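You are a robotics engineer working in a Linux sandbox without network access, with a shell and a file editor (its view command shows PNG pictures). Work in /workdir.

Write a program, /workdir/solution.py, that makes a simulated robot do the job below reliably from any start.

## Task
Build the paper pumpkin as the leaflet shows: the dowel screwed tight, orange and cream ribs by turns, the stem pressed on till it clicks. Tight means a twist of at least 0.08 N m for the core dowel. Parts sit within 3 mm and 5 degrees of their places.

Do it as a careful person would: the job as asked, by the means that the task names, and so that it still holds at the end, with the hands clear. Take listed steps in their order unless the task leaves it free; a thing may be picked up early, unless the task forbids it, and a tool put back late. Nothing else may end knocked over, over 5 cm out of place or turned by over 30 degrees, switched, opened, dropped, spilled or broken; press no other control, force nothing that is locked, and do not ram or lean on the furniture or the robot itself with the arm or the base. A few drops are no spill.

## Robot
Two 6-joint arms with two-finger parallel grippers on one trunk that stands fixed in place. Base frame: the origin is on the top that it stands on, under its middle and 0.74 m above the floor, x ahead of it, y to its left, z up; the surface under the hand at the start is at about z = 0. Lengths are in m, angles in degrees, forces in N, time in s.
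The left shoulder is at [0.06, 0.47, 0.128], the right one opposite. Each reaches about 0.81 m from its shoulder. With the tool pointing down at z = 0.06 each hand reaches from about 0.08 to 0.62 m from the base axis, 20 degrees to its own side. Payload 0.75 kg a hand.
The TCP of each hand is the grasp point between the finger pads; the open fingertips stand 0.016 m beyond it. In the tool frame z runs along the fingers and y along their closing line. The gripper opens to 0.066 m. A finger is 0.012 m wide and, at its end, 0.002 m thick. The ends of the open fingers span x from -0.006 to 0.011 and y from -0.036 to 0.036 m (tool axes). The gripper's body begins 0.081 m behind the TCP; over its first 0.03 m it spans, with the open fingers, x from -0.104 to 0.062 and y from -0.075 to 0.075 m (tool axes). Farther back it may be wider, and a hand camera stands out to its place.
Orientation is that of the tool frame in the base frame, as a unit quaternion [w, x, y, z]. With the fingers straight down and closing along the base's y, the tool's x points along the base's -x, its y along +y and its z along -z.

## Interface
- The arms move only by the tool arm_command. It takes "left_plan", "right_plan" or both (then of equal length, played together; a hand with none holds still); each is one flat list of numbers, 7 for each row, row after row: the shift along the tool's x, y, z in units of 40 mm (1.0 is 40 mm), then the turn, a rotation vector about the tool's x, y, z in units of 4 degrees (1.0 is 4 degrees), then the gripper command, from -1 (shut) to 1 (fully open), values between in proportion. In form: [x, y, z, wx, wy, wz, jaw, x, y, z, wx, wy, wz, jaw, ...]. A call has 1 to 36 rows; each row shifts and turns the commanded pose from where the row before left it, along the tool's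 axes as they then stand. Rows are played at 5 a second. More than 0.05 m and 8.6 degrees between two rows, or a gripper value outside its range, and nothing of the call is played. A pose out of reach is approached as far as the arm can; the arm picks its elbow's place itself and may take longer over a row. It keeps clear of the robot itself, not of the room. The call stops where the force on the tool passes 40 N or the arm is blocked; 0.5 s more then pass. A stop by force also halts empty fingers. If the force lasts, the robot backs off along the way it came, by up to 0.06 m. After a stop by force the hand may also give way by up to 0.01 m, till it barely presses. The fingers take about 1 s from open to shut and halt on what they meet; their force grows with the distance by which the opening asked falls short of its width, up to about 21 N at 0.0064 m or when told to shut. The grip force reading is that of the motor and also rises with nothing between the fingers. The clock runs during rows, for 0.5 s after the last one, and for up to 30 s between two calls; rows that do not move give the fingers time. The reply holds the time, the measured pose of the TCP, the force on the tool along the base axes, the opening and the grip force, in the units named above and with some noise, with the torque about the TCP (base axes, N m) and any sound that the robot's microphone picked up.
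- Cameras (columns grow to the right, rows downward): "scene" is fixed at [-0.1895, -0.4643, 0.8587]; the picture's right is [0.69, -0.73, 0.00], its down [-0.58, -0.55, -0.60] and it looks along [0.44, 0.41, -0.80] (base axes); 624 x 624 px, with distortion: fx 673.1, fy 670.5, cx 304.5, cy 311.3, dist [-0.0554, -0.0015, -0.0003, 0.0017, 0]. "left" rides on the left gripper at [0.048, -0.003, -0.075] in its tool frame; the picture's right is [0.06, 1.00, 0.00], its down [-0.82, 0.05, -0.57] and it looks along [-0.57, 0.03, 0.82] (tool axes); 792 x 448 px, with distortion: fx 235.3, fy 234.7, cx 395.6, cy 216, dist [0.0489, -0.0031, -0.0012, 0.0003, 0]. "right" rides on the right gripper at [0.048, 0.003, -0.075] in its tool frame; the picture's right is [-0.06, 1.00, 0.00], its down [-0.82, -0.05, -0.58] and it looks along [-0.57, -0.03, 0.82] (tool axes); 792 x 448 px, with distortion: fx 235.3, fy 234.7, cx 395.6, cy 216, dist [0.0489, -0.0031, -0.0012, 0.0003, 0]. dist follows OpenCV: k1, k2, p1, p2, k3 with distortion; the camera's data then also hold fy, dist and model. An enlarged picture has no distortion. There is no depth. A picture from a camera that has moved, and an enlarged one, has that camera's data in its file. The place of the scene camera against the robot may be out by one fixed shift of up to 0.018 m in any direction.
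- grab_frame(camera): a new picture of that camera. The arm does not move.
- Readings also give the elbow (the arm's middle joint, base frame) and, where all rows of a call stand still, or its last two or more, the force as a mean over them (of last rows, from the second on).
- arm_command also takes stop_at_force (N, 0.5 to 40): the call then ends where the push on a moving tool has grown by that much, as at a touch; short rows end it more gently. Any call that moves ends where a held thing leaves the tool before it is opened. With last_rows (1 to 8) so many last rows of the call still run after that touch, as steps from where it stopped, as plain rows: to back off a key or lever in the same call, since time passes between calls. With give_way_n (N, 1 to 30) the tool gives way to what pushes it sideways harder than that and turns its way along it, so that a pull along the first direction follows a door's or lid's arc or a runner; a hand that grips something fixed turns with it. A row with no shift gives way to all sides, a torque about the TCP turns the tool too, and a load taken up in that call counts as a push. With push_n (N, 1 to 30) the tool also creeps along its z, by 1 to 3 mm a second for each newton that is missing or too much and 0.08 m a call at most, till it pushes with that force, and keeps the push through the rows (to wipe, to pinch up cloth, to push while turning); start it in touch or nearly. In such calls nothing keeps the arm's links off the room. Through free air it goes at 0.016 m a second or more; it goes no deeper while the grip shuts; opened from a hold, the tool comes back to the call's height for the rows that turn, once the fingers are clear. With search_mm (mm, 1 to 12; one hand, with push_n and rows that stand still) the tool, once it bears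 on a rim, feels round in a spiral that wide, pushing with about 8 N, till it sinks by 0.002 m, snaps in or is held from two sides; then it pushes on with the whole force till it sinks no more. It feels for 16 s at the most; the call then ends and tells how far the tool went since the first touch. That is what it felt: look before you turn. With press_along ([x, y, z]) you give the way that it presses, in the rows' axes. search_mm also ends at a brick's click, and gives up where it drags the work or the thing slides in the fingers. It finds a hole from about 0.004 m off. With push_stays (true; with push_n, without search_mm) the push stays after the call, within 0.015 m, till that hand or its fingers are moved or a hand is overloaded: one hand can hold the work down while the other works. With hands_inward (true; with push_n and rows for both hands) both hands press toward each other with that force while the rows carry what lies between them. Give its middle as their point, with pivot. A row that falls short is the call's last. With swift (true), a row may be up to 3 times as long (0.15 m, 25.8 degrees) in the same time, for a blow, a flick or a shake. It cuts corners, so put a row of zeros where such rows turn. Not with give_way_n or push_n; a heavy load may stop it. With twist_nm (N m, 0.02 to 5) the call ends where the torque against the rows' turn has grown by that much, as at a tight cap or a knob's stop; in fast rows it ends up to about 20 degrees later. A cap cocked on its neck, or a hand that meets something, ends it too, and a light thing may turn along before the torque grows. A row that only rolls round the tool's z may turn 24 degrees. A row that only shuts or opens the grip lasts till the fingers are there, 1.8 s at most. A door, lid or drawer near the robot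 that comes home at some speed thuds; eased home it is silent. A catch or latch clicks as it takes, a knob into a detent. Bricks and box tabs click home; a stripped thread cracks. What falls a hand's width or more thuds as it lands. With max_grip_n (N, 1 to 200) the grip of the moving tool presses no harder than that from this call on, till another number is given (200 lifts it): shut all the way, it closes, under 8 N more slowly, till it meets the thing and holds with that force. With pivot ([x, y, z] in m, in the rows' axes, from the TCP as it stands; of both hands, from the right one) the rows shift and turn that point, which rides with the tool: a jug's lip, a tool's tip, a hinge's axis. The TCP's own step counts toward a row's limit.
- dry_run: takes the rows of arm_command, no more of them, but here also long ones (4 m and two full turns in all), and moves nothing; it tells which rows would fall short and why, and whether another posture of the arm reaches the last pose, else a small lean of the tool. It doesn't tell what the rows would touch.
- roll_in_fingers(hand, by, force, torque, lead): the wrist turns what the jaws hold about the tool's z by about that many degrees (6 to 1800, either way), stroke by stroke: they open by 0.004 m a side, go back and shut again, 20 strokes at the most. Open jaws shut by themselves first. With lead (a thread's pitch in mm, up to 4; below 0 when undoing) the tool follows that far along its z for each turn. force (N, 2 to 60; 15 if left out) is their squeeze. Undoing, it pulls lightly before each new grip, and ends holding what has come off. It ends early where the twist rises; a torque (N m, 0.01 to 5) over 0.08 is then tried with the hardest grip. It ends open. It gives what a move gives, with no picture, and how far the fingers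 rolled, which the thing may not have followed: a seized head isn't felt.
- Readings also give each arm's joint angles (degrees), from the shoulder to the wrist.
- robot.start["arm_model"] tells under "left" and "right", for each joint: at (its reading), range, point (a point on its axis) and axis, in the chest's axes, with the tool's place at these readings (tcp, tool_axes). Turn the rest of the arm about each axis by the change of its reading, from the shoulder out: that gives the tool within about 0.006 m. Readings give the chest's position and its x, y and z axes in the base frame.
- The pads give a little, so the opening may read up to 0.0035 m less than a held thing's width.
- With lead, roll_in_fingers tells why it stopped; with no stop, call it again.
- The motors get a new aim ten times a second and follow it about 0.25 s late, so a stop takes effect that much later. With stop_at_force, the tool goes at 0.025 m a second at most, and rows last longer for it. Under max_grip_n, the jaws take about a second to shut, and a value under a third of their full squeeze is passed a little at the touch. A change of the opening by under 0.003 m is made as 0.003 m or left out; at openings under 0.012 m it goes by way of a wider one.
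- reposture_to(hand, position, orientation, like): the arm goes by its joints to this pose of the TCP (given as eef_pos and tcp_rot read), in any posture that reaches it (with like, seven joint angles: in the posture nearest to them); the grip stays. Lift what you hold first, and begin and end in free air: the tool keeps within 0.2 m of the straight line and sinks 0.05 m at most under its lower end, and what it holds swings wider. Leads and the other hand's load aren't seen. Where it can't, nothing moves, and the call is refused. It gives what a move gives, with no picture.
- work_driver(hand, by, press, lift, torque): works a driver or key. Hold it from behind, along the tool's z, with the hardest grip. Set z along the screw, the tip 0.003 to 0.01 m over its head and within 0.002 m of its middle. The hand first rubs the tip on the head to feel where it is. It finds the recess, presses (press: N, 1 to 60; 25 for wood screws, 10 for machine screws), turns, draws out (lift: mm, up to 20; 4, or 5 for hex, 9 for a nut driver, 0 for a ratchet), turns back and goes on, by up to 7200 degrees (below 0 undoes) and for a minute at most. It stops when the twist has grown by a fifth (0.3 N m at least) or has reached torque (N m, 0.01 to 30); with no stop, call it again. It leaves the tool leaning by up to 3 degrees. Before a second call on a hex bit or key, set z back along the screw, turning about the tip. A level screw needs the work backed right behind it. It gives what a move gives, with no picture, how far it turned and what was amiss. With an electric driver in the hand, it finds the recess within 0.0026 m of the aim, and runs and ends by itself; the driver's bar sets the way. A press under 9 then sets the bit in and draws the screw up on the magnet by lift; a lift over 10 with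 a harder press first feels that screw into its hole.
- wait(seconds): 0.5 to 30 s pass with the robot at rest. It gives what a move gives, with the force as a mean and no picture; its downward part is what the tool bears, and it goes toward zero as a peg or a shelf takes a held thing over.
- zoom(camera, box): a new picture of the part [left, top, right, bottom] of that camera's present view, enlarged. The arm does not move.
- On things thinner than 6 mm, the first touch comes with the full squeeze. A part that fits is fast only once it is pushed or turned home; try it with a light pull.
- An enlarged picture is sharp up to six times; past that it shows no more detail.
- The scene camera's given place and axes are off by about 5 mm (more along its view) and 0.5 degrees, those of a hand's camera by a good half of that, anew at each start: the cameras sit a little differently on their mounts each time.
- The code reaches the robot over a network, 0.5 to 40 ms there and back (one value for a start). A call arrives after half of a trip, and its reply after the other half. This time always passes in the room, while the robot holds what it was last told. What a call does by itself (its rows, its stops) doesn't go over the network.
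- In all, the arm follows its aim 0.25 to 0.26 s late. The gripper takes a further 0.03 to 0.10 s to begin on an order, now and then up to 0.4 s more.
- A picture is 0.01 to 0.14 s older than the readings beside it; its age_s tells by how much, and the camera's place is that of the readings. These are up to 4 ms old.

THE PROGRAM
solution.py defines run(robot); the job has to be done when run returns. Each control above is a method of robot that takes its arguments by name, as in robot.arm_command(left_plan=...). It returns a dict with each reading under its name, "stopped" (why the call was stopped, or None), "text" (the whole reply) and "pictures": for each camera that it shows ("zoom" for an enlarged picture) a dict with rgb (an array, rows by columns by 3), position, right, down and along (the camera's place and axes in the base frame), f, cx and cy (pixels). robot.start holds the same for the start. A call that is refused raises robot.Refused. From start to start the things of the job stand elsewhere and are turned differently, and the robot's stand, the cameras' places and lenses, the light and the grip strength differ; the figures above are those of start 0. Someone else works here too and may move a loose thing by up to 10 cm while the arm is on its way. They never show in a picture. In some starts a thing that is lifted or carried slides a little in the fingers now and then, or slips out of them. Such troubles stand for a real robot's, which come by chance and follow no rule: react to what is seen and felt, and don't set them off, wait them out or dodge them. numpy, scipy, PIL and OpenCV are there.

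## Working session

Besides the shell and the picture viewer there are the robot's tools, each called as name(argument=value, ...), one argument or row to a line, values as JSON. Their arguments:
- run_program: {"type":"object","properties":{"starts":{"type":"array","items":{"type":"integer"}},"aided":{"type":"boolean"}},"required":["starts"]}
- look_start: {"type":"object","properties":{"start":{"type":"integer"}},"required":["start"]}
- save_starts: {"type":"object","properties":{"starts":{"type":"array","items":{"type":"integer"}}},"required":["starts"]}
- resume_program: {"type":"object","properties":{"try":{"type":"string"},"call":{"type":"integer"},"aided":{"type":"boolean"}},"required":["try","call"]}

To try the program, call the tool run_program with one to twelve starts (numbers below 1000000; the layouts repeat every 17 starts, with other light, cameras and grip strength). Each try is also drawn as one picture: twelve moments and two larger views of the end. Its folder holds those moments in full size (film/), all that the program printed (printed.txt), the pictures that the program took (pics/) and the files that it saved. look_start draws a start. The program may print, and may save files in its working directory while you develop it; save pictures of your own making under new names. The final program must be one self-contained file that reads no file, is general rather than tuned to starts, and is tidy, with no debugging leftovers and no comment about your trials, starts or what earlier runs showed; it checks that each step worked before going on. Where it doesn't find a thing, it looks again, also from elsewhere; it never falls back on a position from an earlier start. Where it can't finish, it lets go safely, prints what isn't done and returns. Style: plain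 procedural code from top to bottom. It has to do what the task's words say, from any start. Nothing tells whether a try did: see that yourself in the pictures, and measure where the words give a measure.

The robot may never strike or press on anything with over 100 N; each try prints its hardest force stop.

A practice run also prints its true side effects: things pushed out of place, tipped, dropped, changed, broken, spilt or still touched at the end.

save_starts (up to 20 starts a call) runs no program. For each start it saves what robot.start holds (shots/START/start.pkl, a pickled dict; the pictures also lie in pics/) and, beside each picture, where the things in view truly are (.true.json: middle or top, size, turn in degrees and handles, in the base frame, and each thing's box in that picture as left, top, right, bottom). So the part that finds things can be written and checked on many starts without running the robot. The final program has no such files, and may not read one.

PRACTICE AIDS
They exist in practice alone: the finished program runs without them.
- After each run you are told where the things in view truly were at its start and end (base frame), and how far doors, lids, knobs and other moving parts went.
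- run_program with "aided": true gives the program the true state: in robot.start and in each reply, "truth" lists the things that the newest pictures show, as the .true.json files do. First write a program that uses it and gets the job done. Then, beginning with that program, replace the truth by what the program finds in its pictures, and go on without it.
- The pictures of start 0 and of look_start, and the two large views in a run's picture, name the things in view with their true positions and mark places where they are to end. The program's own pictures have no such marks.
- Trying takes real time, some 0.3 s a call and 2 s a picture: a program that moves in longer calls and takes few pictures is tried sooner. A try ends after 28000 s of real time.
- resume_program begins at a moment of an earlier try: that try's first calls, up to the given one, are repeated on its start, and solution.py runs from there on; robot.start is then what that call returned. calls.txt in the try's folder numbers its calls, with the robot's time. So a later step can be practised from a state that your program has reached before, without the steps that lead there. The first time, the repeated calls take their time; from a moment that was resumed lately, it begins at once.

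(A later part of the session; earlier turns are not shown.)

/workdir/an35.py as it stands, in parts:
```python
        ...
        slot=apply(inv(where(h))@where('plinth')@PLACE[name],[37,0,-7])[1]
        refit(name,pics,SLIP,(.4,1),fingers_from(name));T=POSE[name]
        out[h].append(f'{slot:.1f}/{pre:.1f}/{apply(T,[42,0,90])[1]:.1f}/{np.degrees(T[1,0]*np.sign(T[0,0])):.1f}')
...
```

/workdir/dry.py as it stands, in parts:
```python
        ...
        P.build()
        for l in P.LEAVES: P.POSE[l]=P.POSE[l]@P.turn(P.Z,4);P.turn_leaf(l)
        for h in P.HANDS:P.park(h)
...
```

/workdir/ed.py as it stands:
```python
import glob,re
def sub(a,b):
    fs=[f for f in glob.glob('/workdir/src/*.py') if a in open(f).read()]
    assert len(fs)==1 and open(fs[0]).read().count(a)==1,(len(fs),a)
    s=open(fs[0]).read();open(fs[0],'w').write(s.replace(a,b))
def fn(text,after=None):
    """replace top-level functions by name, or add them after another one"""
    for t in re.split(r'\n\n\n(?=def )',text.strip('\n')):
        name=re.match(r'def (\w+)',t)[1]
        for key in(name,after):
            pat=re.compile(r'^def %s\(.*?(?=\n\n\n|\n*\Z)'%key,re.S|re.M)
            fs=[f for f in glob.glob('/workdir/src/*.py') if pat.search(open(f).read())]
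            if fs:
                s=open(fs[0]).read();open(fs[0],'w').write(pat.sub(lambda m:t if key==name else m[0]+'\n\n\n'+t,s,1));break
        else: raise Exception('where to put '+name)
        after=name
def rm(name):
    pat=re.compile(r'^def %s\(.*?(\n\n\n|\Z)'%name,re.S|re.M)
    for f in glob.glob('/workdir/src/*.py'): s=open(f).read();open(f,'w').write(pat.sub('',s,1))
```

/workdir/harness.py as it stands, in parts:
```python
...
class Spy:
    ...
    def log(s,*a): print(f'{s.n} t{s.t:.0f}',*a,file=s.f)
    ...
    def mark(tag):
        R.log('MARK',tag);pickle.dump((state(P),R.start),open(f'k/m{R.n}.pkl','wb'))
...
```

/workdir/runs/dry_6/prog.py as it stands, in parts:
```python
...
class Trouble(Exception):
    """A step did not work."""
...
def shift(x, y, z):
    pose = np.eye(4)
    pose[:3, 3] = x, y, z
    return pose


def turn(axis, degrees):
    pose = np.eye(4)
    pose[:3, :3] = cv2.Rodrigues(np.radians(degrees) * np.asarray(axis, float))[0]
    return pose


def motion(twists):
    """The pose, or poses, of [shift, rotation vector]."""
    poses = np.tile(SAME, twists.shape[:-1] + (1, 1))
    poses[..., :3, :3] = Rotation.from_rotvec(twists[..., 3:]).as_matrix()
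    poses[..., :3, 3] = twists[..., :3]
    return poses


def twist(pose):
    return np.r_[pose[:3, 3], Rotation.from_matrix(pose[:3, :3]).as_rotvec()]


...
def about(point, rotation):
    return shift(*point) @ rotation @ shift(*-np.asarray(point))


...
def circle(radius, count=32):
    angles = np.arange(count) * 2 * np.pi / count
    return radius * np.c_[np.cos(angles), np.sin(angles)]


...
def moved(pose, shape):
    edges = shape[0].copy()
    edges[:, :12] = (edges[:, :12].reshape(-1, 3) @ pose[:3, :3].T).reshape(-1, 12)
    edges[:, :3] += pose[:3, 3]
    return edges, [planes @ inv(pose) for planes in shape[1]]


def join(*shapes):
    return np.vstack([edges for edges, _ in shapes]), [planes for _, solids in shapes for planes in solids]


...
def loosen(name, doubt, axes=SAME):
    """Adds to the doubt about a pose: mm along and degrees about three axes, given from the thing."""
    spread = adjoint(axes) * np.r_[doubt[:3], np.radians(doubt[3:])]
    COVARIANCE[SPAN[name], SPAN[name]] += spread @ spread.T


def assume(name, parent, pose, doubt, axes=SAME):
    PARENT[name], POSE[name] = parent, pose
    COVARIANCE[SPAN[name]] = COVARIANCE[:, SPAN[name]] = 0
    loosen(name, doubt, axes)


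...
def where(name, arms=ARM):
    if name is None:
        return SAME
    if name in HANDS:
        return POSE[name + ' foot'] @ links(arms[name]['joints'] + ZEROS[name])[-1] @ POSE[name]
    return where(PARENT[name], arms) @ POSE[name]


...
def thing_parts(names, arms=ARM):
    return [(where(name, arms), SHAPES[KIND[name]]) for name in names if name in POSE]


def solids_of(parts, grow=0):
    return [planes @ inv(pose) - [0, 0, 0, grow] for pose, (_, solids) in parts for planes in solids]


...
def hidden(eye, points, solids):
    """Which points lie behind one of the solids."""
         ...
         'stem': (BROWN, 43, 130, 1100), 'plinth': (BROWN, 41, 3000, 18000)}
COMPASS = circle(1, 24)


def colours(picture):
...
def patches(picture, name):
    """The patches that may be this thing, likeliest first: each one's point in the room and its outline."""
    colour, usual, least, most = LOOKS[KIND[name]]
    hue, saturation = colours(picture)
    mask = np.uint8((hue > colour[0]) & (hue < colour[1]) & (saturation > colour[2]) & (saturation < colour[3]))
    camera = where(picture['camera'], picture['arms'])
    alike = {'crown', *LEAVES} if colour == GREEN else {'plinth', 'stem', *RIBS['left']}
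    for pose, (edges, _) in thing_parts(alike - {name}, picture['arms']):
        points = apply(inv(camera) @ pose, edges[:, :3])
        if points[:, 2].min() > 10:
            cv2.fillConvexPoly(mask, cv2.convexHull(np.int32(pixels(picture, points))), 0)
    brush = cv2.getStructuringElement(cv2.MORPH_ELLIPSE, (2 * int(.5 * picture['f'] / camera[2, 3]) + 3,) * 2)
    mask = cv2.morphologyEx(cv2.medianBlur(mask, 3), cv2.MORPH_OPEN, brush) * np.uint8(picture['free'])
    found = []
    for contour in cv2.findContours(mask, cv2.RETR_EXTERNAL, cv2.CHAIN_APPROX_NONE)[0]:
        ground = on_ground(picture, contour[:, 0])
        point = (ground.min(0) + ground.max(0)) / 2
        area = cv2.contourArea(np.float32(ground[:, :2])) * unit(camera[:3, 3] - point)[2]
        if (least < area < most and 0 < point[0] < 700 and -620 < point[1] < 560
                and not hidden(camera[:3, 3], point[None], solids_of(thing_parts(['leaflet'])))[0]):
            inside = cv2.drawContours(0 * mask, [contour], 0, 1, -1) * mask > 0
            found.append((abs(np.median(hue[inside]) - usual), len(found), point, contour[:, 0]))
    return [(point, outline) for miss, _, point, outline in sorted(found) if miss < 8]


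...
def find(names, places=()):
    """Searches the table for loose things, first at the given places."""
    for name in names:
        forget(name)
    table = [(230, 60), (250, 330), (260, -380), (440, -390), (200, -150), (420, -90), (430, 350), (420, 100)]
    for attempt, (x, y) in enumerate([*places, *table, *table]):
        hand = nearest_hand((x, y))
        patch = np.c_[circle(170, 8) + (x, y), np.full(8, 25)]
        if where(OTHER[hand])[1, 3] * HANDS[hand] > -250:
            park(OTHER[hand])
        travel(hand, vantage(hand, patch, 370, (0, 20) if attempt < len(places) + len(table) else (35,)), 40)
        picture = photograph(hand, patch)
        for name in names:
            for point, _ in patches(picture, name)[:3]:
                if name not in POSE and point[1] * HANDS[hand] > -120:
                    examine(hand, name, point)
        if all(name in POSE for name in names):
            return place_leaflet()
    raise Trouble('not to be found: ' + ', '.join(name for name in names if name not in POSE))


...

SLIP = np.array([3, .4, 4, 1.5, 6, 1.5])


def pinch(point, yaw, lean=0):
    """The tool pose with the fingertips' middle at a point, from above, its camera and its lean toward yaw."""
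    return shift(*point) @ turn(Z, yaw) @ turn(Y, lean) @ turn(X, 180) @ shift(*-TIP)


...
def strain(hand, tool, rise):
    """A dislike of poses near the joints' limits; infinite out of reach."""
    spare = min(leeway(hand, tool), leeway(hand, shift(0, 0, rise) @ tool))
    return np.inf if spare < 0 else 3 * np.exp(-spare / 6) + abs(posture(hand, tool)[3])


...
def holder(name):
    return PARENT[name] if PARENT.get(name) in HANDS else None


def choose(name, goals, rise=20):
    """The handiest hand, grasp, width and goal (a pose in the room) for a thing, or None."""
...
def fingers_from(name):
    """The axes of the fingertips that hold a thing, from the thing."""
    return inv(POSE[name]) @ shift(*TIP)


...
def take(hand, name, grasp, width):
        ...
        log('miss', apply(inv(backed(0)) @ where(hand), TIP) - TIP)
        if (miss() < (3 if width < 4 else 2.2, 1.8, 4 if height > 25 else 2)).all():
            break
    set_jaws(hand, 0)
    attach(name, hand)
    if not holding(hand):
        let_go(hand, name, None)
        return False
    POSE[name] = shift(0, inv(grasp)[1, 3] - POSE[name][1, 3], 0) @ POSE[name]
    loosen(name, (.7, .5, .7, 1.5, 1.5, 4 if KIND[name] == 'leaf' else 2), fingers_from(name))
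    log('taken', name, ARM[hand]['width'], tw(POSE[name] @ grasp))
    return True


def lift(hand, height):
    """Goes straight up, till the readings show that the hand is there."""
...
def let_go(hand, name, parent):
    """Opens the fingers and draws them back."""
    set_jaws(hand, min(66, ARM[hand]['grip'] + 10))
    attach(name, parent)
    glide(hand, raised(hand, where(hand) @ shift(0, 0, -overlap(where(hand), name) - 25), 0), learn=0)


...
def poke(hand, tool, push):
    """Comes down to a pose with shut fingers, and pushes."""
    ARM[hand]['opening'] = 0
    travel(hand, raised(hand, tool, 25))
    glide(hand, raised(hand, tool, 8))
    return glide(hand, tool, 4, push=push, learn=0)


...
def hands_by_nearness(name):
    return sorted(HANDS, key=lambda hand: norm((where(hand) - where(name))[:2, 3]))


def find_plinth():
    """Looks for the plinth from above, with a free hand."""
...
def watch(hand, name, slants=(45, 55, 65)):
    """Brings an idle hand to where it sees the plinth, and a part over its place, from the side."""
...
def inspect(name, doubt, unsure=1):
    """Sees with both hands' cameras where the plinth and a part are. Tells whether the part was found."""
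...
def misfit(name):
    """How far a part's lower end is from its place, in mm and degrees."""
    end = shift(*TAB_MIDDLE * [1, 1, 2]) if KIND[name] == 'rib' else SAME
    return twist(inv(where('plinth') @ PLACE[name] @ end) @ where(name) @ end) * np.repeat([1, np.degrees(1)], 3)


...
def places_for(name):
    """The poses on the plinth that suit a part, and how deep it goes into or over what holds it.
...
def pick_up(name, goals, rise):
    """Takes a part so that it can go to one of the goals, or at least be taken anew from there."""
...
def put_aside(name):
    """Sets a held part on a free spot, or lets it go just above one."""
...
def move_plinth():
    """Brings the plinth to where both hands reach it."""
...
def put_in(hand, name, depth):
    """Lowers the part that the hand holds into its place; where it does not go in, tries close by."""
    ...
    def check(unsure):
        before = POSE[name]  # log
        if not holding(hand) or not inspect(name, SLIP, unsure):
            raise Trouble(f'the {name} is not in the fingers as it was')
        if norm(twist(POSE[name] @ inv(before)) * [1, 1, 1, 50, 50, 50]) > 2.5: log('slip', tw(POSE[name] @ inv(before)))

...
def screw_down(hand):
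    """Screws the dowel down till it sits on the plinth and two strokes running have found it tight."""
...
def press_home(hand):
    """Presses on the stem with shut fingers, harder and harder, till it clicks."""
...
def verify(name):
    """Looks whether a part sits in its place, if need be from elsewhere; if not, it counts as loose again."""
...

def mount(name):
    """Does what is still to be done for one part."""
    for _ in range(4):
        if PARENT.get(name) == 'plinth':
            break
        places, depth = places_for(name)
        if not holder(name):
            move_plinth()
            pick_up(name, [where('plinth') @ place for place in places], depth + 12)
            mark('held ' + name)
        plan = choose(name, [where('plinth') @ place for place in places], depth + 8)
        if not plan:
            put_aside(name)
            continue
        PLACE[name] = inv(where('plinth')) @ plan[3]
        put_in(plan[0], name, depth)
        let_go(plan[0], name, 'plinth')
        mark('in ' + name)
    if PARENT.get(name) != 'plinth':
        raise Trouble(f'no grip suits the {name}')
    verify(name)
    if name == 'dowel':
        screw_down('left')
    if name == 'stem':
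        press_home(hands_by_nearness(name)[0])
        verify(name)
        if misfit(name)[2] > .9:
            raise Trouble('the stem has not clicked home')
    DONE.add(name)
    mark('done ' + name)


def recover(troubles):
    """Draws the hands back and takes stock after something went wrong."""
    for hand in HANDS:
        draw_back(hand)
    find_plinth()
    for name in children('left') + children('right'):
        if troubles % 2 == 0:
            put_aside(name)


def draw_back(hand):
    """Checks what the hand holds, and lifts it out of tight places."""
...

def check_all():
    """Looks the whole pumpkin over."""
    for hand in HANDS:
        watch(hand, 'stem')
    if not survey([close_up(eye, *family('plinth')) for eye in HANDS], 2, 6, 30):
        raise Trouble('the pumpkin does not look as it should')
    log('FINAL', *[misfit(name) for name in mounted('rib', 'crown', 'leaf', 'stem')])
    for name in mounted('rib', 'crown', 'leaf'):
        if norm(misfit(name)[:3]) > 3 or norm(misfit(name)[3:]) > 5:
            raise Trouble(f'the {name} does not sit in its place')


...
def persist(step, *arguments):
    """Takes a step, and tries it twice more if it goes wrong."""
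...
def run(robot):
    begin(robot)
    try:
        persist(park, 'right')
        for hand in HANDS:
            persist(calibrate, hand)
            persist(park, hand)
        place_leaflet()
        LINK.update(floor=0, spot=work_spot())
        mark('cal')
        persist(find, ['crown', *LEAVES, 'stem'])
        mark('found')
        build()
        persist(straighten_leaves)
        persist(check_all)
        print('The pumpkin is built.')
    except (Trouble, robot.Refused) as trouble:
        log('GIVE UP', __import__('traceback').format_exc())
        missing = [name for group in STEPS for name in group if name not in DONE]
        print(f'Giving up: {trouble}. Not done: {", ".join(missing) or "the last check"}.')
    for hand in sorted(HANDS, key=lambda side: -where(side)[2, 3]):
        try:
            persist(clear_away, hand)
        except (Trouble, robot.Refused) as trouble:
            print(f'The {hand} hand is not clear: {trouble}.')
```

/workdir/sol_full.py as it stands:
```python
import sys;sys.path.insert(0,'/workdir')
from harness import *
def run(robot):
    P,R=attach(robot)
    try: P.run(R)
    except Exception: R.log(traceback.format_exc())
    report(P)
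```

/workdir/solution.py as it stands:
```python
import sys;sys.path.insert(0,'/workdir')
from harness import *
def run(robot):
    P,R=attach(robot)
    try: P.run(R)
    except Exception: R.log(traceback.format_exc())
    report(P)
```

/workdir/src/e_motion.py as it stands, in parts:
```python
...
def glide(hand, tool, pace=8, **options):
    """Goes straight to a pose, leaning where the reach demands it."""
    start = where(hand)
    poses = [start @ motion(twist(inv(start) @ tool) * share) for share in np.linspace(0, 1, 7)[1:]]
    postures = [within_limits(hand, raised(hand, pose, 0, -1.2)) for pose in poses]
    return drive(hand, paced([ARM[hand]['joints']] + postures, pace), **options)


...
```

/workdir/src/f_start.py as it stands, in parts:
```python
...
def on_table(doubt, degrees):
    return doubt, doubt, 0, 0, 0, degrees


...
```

```bash
cd /workdir && cp -r src src_old5 && cat > e50.py <<'EOF'
from ed import *
sub('''SLIP = np.array([3, .4, 4, 1.5, 6, 1.5])


''','')
fn('''
def sliding(name):
    """How far a thing may slide along and about the tool's axes. The pads keep a flat or long one in their plane."""
    return np.array([3, .12, 4, .1, 6, .3] if KIND[name] in ('rib', 'dowel') else [3, .4, 4, 1.5, 6, 1.5])
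''','fingers_from')
sub('''    POSE[name] = shift(0, inv(grasp)[1, 3] - POSE[name][1, 3], 0) @ POSE[name]
    loosen(name, (.7, .5, .7, 1.5, 1.5, 4 if KIND[name] == 'leaf' else 2), fingers_from(name))
''','''    offset = twist(about(-TIP, POSE[name] @ grasp)) * (sliding(name) > 1)
    POSE[name] = about(TIP, motion(offset)) @ inv(grasp)
    loosen(name, np.minimum(sliding(name), (.7, .5, .7, 1.5, 1.5, 2)), fingers_from(name))
    loosen(name, on_table(0, 4 * (name in LEAVES)))
''')
sub("inspect(name, SLIP, unsure)","inspect(name, sliding(name), unsure)")
sub('''        if (least < area < most and 0 < point[0] < 700 and -620 < point[1] < 560
                and not hidden(camera[:3, 3], point[None], solids_of(thing_parts(['leaflet'])))[0]):
''','''        if (least < area < most and 0 < point[0] < 700 and -620 < point[1] < 560
                and not hidden(camera[:3, 3], point[None], drawings)[0]):
''')
sub('''    found = []
    for contour in cv2''','''    found, drawings = [], solids_of([(shift(where('leaflet')[0, 3], 0, 0), DRAWINGS)])
    for contour in cv2''')
sub('''COMPASS = circle(1, 24)
''','''COMPASS = circle(1, 24)
DRAWINGS = moved(turn(Y, 12), box(0, 150, -230, 130, -20, 350))
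''')
sub("(430, 350), (420, 100)]","(430, 350), (420, 100), (520, -300)]")
rm('check_all')
sub("        persist(check_all)\n","")
fn('''
def turn_leaf(name, extra):
    """Pushes a leaf's blade round with a finger, to a little past where it points the right way."""
    side = np.sign(misfit(name)[5])
    _, hand, yaw = min((strain(hand, where(name) @ pinch([43, 25 * side, 2], yaw), 5), hand, yaw)
                       for hand in HANDS for yaw in (0, 180))
    watch(OTHER[hand], name)
    poke(hand, where('plinth') @ PLACE[name] @ turn(Z, misfit(name)[5]) @ pinch([43, 31 * side, 2], yaw), 0)
    glide(hand, where('plinth') @ PLACE[name] @ pinch([43, (21 - extra) * side, 2], yaw), 3, learn=0)
    glide(hand, where('plinth') @ PLACE[name] @ pinch([43, 31 * side, 8], yaw))
    lift(hand, 45)


def straighten_leaves():
    """Turns the leaves back where pressing the stem on has shifted them."""
    pushes = []
    for attempt in range(9):
        for hand in HANDS:
            watch(hand, 'stem', (25, 35) if attempt % 3 == 2 else (45, 55, 65))
        seen = True
        for name in LEAVES:
            assume(name, 'plinth', PLACE[name] @ turn(Z, misfit(name)[5]), np.zeros(6))
            seen &= inspect(name, (.3, .3, .5, .7, .7, 2))
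            log('RESULT', name, seen, misfit(name))
        worst = max(LEAVES, key=lambda name: abs(misfit(name)[5]))
        angle = misfit(worst)[5]
        if seen and abs(angle) < 2.2 + .2 * attempt:
            return
        if seen:
            turn_leaf(worst, .7 * (pushes.count((worst, angle > 0)) - pushes.count((worst, angle < 0))))
            pushes.append((worst, angle > 0))
    raise Trouble('the leaves do not point the right way')
''')
EOF
python3 e50.py && python3 lg.py '042*' -40 | grep -v "^    " | tail -120
```

```text
598 cream rib 2 plinth [212.8 6.3 20.0 | yaw 25.9 tilt 0.2]
598 cream rib 3 plinth [213.7 6.2 20.0 | yaw 169.4 tilt 0.1]
598 cream rib 4 plinth [213.6 7.1 20.0 | yaw -118.1 tilt 0.2]
598 cream rib 5 plinth [213.3 6.7 20.0 | yaw 97.7 tilt 0.0]
598 crown plinth [213.7 7.1 119.8 | yaw 61.8 tilt 0.1]
598 leaf 1 plinth [213.1 6.8 127.6 | yaw -44.6 tilt 0.0]
598 leaf 2 plinth [213.4 7.3 136.0 | yaw -171.5 tilt 2.2]
598 stem plinth [213.4 6.6 144.3 | yaw 124.9 tilt 0.4]
== 042_start29
676 RESULT leaf 1 True [-0.8 1.0 -0.3 0.0 -0 0.3]
680 RESULT leaf 2 True [-0.2 -2.8 0.5 -0.8 2 2.0]
691 RESULT leaf 1 True [-0.7 0.9 -0.4 0.0 0.0 0.3]
695 RESULT leaf 2 True [-0.9 -1.4 0.1 -0.9 2.0 2.1]
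704 FINAL [-0.5 0.1 -0.0 -0.0 -0 -0.0] [-0.1 -0.0 -0.0 -0.1 -0.0 0.0] [-0.4 -0.0 -0.0 0.1 -0 -0.1] [-0.2 0.4 0.0 3.3 -0.0 0.1] [-0.1 0.1 0 -0.0 -0.0 -0.2] [-0.2 -0.1 0 0.0 -0 0.1] [-0.7 0 0.0 0.1 -0.0
706 plinth None [214.3 6.7 -0.0 | yaw -4.4 tilt 0.0]
706 left rack None [304.4 201.3 0.0 | yaw -105.4 tilt 0.0]
706 right rack None [310.0 -307.9 -0.0 | yaw -98.1 tilt 0.0]
706 dowel plinth [214.2 6.7 19.8 | yaw -4.4 tilt 0.0]
706 orange rib 1 plinth [215.0 7.0 20.0 | yaw -148.6 tilt 0.1]
706 orange rib 2 plinth [214.1 6.7 20.0 | yaw -4.4 tilt 0.2]
706 orange rib 3 plinth [214.6 6.4 20.0 | yaw 139.5 tilt 0.2]
706 orange rib 4 plinth [213.9 6.8 20.0 | yaw -75.9 tilt 0.1]
706 orange rib 5 plinth [213.8 6.2 20.0 | yaw 67.5 tilt 0.1]
706 cream rib 1 plinth [214.1 6.7 20.0 | yaw -40.3 tilt 0.1]
706 cream rib 2 plinth [214.2 6.2 20.0 | yaw 31.7 tilt 3.4]
706 cream rib 3 plinth [214.9 6.4 20.0 | yaw 175.3 tilt 0.2]
706 cream rib 4 plinth [214.5 6.5 20.0 | yaw 103.8 tilt 0.1]
706 cream rib 5 plinth [214.6 6.7 20.0 | yaw -112.6 tilt 0.1]
706 crown plinth [214.3 7.5 119.8 | yaw 67.5 tilt 0.1]
706 leaf 1 plinth [214.2 7.6 127.8 | yaw -39.1 tilt 0.0]
706 leaf 2 plinth [214.8 8.3 136.5 | yaw -163.3 tilt 2.2]
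706 stem plinth [214.2 6.7 144.3 | yaw 115.4 tilt 0.5]
== 042_start31
686 RESULT leaf 1 True [-0.4 0.0 -0.7 -0.0 -0.0 -4.3]
690 RESULT leaf 2 True [-0.1 0.0 -0.4 -0.0 2.1 -0.1]
701 RESULT leaf 1 True [-0.8 0.5 -0.6 -0.1 0.0 -1.9]
705 RESULT leaf 2 True [-0.1 -0.3 -0.3 -0.5 1.9 2.1]
718 RESULT leaf 1 True [-0.4 -0.0 -0.7 -0.1 -0.0 -1.8]
722 RESULT leaf 2 True [0.0 0.2 -0.2 -0.2 2.0 1.6]
724 FINAL [-0.0 -0.0 -0.0 -0.1 -0 0.2] [-0.6 0.1 -0.0 0.8 -0.0 0.3] [-0.5 0.1 -0.0 0.0 -0.0 -0.3] [-0.5 -0.0 0 0.1 -0.0 -0.3] [-0.1 -0.0 0 0.0 -0 0.2] [-0.0 -0.0 0 0.0 -0 0.0] [-0.4 -0.0 0.0 0.0 -0.0 
726 plinth None [214.0 -1.3 -0.0 | yaw 9.4 tilt 0.0]
726 left rack None [318.8 213.8 0.0 | yaw -92.5 tilt 0.0]
726 right rack None [291.2 -303.9 0.0 | yaw -68.9 tilt 0.0]
726 dowel plinth [213.9 -1.3 19.8 | yaw 9.4 tilt 0.0]
726 orange rib 1 plinth [214.4 -1.1 20.0 | yaw -134.8 tilt 0.1]
726 orange rib 2 plinth [214.1 -1.2 20.0 | yaw 153.7 tilt 0.1]
726 orange rib 3 plinth [213.3 -1.7 20.0 | yaw 9.8 tilt 0.9]
726 orange rib 4 plinth [213.5 -1.8 20.0 | yaw 81.0 tilt 0.0]
726 orange rib 5 plinth [213.7 -1.3 20.0 | yaw -62.4 tilt 0.0]
726 cream rib 1 plinth [213.9 -1.2 20.0 | yaw -98.5 tilt 0.1]
726 cream rib 2 plinth [213.5 -0.8 20.1 | yaw -27.0 tilt 0.0]
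726 cream rib 3 plinth [213.4 -1.6 20.0 | yaw 45.0 tilt 0.1]
726 cream rib 4 plinth [214.3 -1.9 20.0 | yaw 117.8 tilt 3.2]
726 cream rib 5 plinth [213.9 -1.8 20.0 | yaw -170.6 tilt 3.4]
726 crown plinth [214.0 -0.6 119.8 | yaw -26.8 tilt 0.1]
726 leaf 1 plinth [213.5 -1.1 127.6 | yaw -27.5 tilt 0.1]
726 leaf 2 plinth [214.0 -1.4 136.0 | yaw -149.9 tilt 2.1]
726 stem plinth [214.0 -1.1 144.4 | yaw 24.5 tilt 0.5]
== 042_start6
752 RESULT leaf 1 True [0.1 0.0 -0.9 0.0 -0.1 2.6]
756 RESULT leaf 2 True [-0.1 0.3 -0.4 0.1 2.3 -1.2]
769 RESULT leaf 1 True [0.0 0.0 -0.8 0.1 -0.0 2.7]
773 RESULT leaf 2 True [-0.2 0.3 -0.3 -0.0 2.3 -1.2]
784 FINAL [-0.3 0.0 -0.0 0.4 -0 -0.0] [-0.3 0.1 -0.0 -0.0 -0.0 -0.1] [-0.6 -0.2 -0.0 -0 -0.0 0.2] [-0.1 0.1 -0.0 0.0 -0 -0.1] [0.0 0.0 -0 0.5 0 0.1] [-0.3 -0.0 -0 -0.3 -0 0.1] [-0.5 0.0 0.0 0.1 -0.0 0
786 plinth None [214.4 5.5 0.0 | yaw -13.0 tilt 0.0]
786 left rack None [327.0 206.9 -0.0 | yaw -90.2 tilt 0.0]
786 right rack None [324.0 -307.9 -0.0 | yaw -83.7 tilt 0.0]
786 dowel plinth [214.3 5.5 20.0 | yaw -13.0 tilt 0.1]
786 orange rib 1 plinth [213.8 5.6 20.0 | yaw -13.0 tilt 0.2]
786 orange rib 2 plinth [214.3 5.6 20.0 | yaw -156.9 tilt 0.6]
786 orange rib 3 plinth [214.6 5.6 20.0 | yaw -85.1 tilt 0.0]
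786 orange rib 4 plinth [214.0 5.2 20.0 | yaw 58.8 tilt 0.1]
786 orange rib 5 plinth [214.7 5.2 20.0 | yaw 131.2 tilt 0.4]
786 cream rib 1 plinth [213.7 5.7 20.0 | yaw -48.7 tilt 0.0]
786 cream rib 2 plinth [213.8 5.8 20.0 | yaw 22.4 tilt 0.0]
786 cream rib 3 plinth [214.8 5.4 20.0 | yaw 167.0 tilt 0.5]
786 cream rib 4 plinth [214.6 5.9 20.0 | yaw -120.9 tilt 0.2]
786 cream rib 5 plinth [214.7 5.1 20.0 | yaw 95.3 tilt 0.1]
786 crown plinth [214.3 5.5 119.7 | yaw 131.2 tilt 0.1]
786 leaf 1 plinth [214.5 5.4 127.6 | yaw 170.8 tilt 0.2]
786 leaf 2 plinth [214.0 5.5 135.9 | yaw 40.8 tilt 2.3]
786 stem plinth [214.6 5.8 144.3 | yaw 136.6 tilt 0.3]
== 042_start8
583 RESULT stem True [0.1 0.0 0.0 0.0 0.5 1]
583 MARK done stem
588 RESULT leaf 1 True [-0.1 0.1 -0.8 -0.0 -0.0 0.5]
592 RESULT leaf 2 True [-0.3 -0.4 -0.5 -0.4 2.1 2.0]
605 RESULT leaf 1 True [-0.4 1.4 -0.2 -0.1 0.0 0.3]
609 RESULT leaf 2 True [0.8 0.5 3.1 -0.9 2.8 1.0]
611 FINAL [-0.5 0.3 -0.0 0.4 -0.0 -0.2] [-0.5 0.0 0.0 -0.0 -0.0 0.1] [-1.7 0.1 0.0 1.5 -0.0 -0.1] [-0.2 0.0 0.0 0.0 -0.0 0.6] [-0.0 0.2 0.0 2.2 -0.0 0.1] [0.3 0.0 0.0 -0.0 0 0.1] [0.9 0.3 0.0 3.9 0.0 
611 TROUBLE check_all the leaf 2 does not sit in its place
613 FINAL [-0.5 0.0 -0.0 0.2 -0.0 0.7] [-0.8 0.0 0 0.4 -0.0 -0.0] [-0.9 0.0 0.0 0.2 -0.0 0.1] [-2.2 0.1 0.0 1.6 -0.0 -0.0] [0.8 0.5 0.0 5.3 0.0 -0.5] [-0.2 0.0 0.0 0.3 -0 0.6] [0.6 0.0 0.0 0.1 0.0 0.2
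613 TROUBLE check_all the orange rib 1 does not sit in its place
615 FINAL [-0.7 -0 -0.0 0.3 -0.0 1.0] [-1.2 0.0 0.0 0.6 -0.0 -0.0] [-1.2 0.1 0.0 0.5 -0.0 0.2] [-2.0 0.1 0.0 1.8 -0.0 -0.0] [1.3 0.5 0.0 5.7 0.0 -0.5] [0.6 0.0 0.0 0.2 0.0 0.3] [-0.7 0.3 0.0 2.8 -0.0 
615 GIVE UP Traceback (most recent call last):
 File "prog.py", line 1810, in run
 persist(check_all)
 File "prog.py", line 1784, in persist
 return step(*arguments)
 File "prog.py", line 1741, in check_all
 raise Trouble(f'the {name} does not sit in its place')
P.Trouble: the orange rib 1 does not sit in its place
617 plinth None [207.9 4.0 -0.0 | yaw 12.5 tilt 0.0]
617 left rack None [378.4 206.0 -0.0 | yaw -95.0 tilt 0.0]
617 right rack None [374.1 -307.6 0.0 | yaw -91.1 tilt 0.0]
617 dowel plinth [207.9 4.1 19.8 | yaw 12.5 tilt 0.0]
617 orange rib 1 plinth [206.7 3.2 20.0 | yaw -132.1 tilt 5.7]
617 orange rib 2 plinth [209.1 3.5 20.0 | yaw 156.4 tilt 0.7]
617 orange rib 3 plinth [206.8 4.2 20.0 | yaw -58.5 tilt 0.4]
617 orange rib 4 plinth [208.3 4.0 20.1 | yaw 12.9 tilt 0.6]
617 orange rib 5 plinth [208.4 3.9 20.0 | yaw 85.1 tilt 0.6]
617 cream rib 1 plinth [207.9 5.2 20.0 | yaw -24.9 tilt 2.1]
617 cream rib 2 plinth [208.5 4.3 20.0 | yaw -167.9 tilt 2.8]
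617 cream rib 3 plinth [208.7 3.1 20.0 | yaw 120.7 tilt 0.5]
617 cream rib 4 plinth [207.8 6.1 20.0 | yaw -95.5 tilt 1.8]
617 cream rib 5 plinth [208.5 4.3 20.0 | yaw 48.8 tilt 0.2]
617 crown plinth [208.0 4.5 119.6 | yaw -131.3 tilt 0.0]
617 leaf 1 plinth [207.7 5.4 127.7 | yaw -22.3 tilt 0.2]
617 leaf 2 plinth [207.3 3.1 139.2 | yaw -147.3 tilt 2.9]
617 stem plinth [207.9 4.1 144.4 | yaw 73.5 tilt 0.5]
```

```bash
cd /workdir && cat > e51.py <<'EOF'
from ed import *
fn('''
def mount(name):
    """Does what is still to be done for one part."""
    def plan():
        return choose(name, [where('plinth') @ place for place in places], depth + 8)

    for _ in range(4):
        if PARENT.get(name) == 'plinth':
            break
        places, depth = places_for(name)
        if not holder(name) or not plan():
            move_plinth()
        if not holder(name):
            pick_up(name, [where('plinth') @ place for place in places], depth + 12)
            mark('held ' + name)
        if not plan():
            put_aside(name)
            continue
        hand, _, _, goal = plan()
        PLACE[name] = inv(where('plinth')) @ goal
        put_in(hand, name, depth)
        let_go(hand, name, 'plinth')
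        mark('in ' + name)
    if PARENT.get(name) != 'plinth':
        raise Trouble(f'no grip suits the {name}')
    verify(name)
    if name == 'dowel':
        screw_down('left')
    if name == 'stem':
        press_home(hands_by_nearness(name)[0])
        verify(name)
        if misfit(name)[2] > .9:
            raise Trouble('the stem has not clicked home')
    DONE.add(name)
    mark('done ' + name)


def recover():
    """Draws the hands back and takes stock after something went wrong."""
    for hand in HANDS:
        draw_back(hand)
    find_plinth()
''')
sub("recover(troubles)\n","recover()\n")
EOF
python3 e51.py && cat mock.py | head -60 && (timeout 280 python3 dry.py 0 15 & timeout 280 python3 dry.py 9 2; wait) && cat > sl.py <<'EOF'
import glob,re,sys
for d in sorted(sum([glob.glob('/workdir/runs/'+a) for a in sys.argv[1:]],[])):
    name='';t0=0;out=[];n=0
    try: L=open(d+'/log.txt').readlines()
    except OSError: continue
    for l in L:
        if (m:=re.match(r'\d+ t(\d+) taken (.*?) [\d.]+ \[',l)): t0,name=int(m[1]),m[2];n+=1
        if (m:=re.match(r'\d+ t(\d+) slip \[(.*)\]',l)):
            v=[float(x) for x in m[2].split()]
            if abs(v[2])>3 or abs(v[0])>3: out.append(f'{name[:2]}({v[0]:.0f},{v[2]:.0f},{v[4]:.0f}d)')
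        if 'left the tool' in l: out.append(f'OUT:{name}')
    if n: print(d.split('/')[-1],n,' '.join(out))
EOF
python3 sl.py '03[5-9]*' '04*'
```

```text
"""kinematic mock robot for dry runs: python3 mock.py runs solution.py in /tmp/mock"""
from harness import *
class Mock:
    class Refused(Exception):pass
    def __init__(s,start=0):
        s.K=K=load();s.start=pickle.load(open(f'/workdir/shots/{start}/start.pkl','rb'));s.T={h:K.reading(s.start,h) for h in K.HANDS};s.w=dict(left=66,right=66);s.t=0;s.stop=lambda h:0;s.each=lambda h,q:0
    def reply(s,text=''):
        K=s.K;r=dict(time=s.t,text=text,stopped=None,pictures={})
        for h in K.HANDS:
            T=K.shoulder(h)@s.T[h]
            r.update({h+'_eef_pos':T[:3,3]/1e3,h+'_tcp_rot':np.roll(K.Rotation.from_matrix(T[:3,:3]).as_quat(),1),h+'_gripper_width':s.w[h]/1e3,h+'_ft_force':[0,0,0],h+'_ft_torque':[0,0,0],h+'_joint angles':[0]*7,h+'_grip_force':0})
        return r
    def arm_command(s,**a):
        K=s.K;text=''
        for h in K.HANDS:
            if h+'_plan' not in a:continue
            rows=np.reshape(a[h+'_plan'],(-1,7));assert len(rows)<=36
            for r in rows:
                assert K.norm(r[:3])*40<=50 and K.norm(r[3:6])*4<=(24 if not abs(r[:5]).any() else 8.6)
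                s.T[h]=s.T[h]@K.motion(np.r_[r[:3]*40,np.radians(r[3:6]*4)]);q=K.joints_for(s.T[h]);d=np.degrees(q);s.w[h]=max((r[6]+1)*33,s.stop(h));s.each(h,q)
                if d[2]<28.5 or d[2]>153 or d[4]>127 or abs(d[5])>175: text='out of reach '+str(d.round())
        s.t+=.5+.2*len(rows);return s.reply(text)
    def reposture_to(s,**a): return s.reply()
    def wait(s,seconds): return s.reply()
if __name__=='__main__':
    os.makedirs('/tmp/mock',exist_ok=True);os.chdir('/tmp/mock');import runpy;m=Mock();runpy.run_path('/workdir/solution.py')['run'](m);print('ok',m.t)
0 TypeError("turn_leaf() missing 1 required positional argument: 'extra'") []
9 TypeError("turn_leaf() missing 1 required positional argument: 'extra'") []
15 TypeError("turn_leaf() missing 1 required positional argument: 'extra'") []
2 TypeError("turn_leaf() missing 1 required positional argument: 'extra'") []
035_start9 7 or(9,-9,-9d) cr(5,-3,-6d) cr(3,3,-11d) cr(-5,-1,9d)
039_start0 14 or(0,4,4d) or(-1,5,1d) or(0,4,-2d) cr(-0,10,2d)
039_start10 16 
039_start19 15 or(-0,6,2d) cr(-2,8,1d)
039_start2 15 cr(-0,5,0d)
039_start4 13 
039_start5 15 
039_start7 15 cr(0,3,0d)
039_start9 15 or(-1,6,3d) or(-1,7,3d)
040_start0 17 st(-3,1,-0d)
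040_start1 17 cr(0,-4,5d)
040_start12 9 or(4,28,-0d) or(0,-4,-1d)
040_start14 3 
040_start3 16 or(1,5,0d) or(-1,5,1d) cr(-1,11,3d) st(-0,3,-0d)
040_start7 16 cr(-1,-3,-0d)
041_start7 1 
042_start11 17 
042_start13 17 
042_start16 16 le(-0,4,3d)
042_start29 17 or(-2,6,2d) cr(-0,5,0d) cr(-1,5,2d) cr(0,3,-2d)
042_start31 17 
042_start6 17 
042_start8 17 
```

```bash
cd /workdir && sed -i 's/P.turn_leaf(l)/P.turn_leaf(l,0)/' dry.py && (timeout 280 python3 dry.py 0 & timeout 280 python3 dry.py 15; wait) && cp sol_full.py solution.py
```

```text
15 ok 566 cpu 27 [215.   5.]
0 ok 576 cpu 29 [215.   0.]
```

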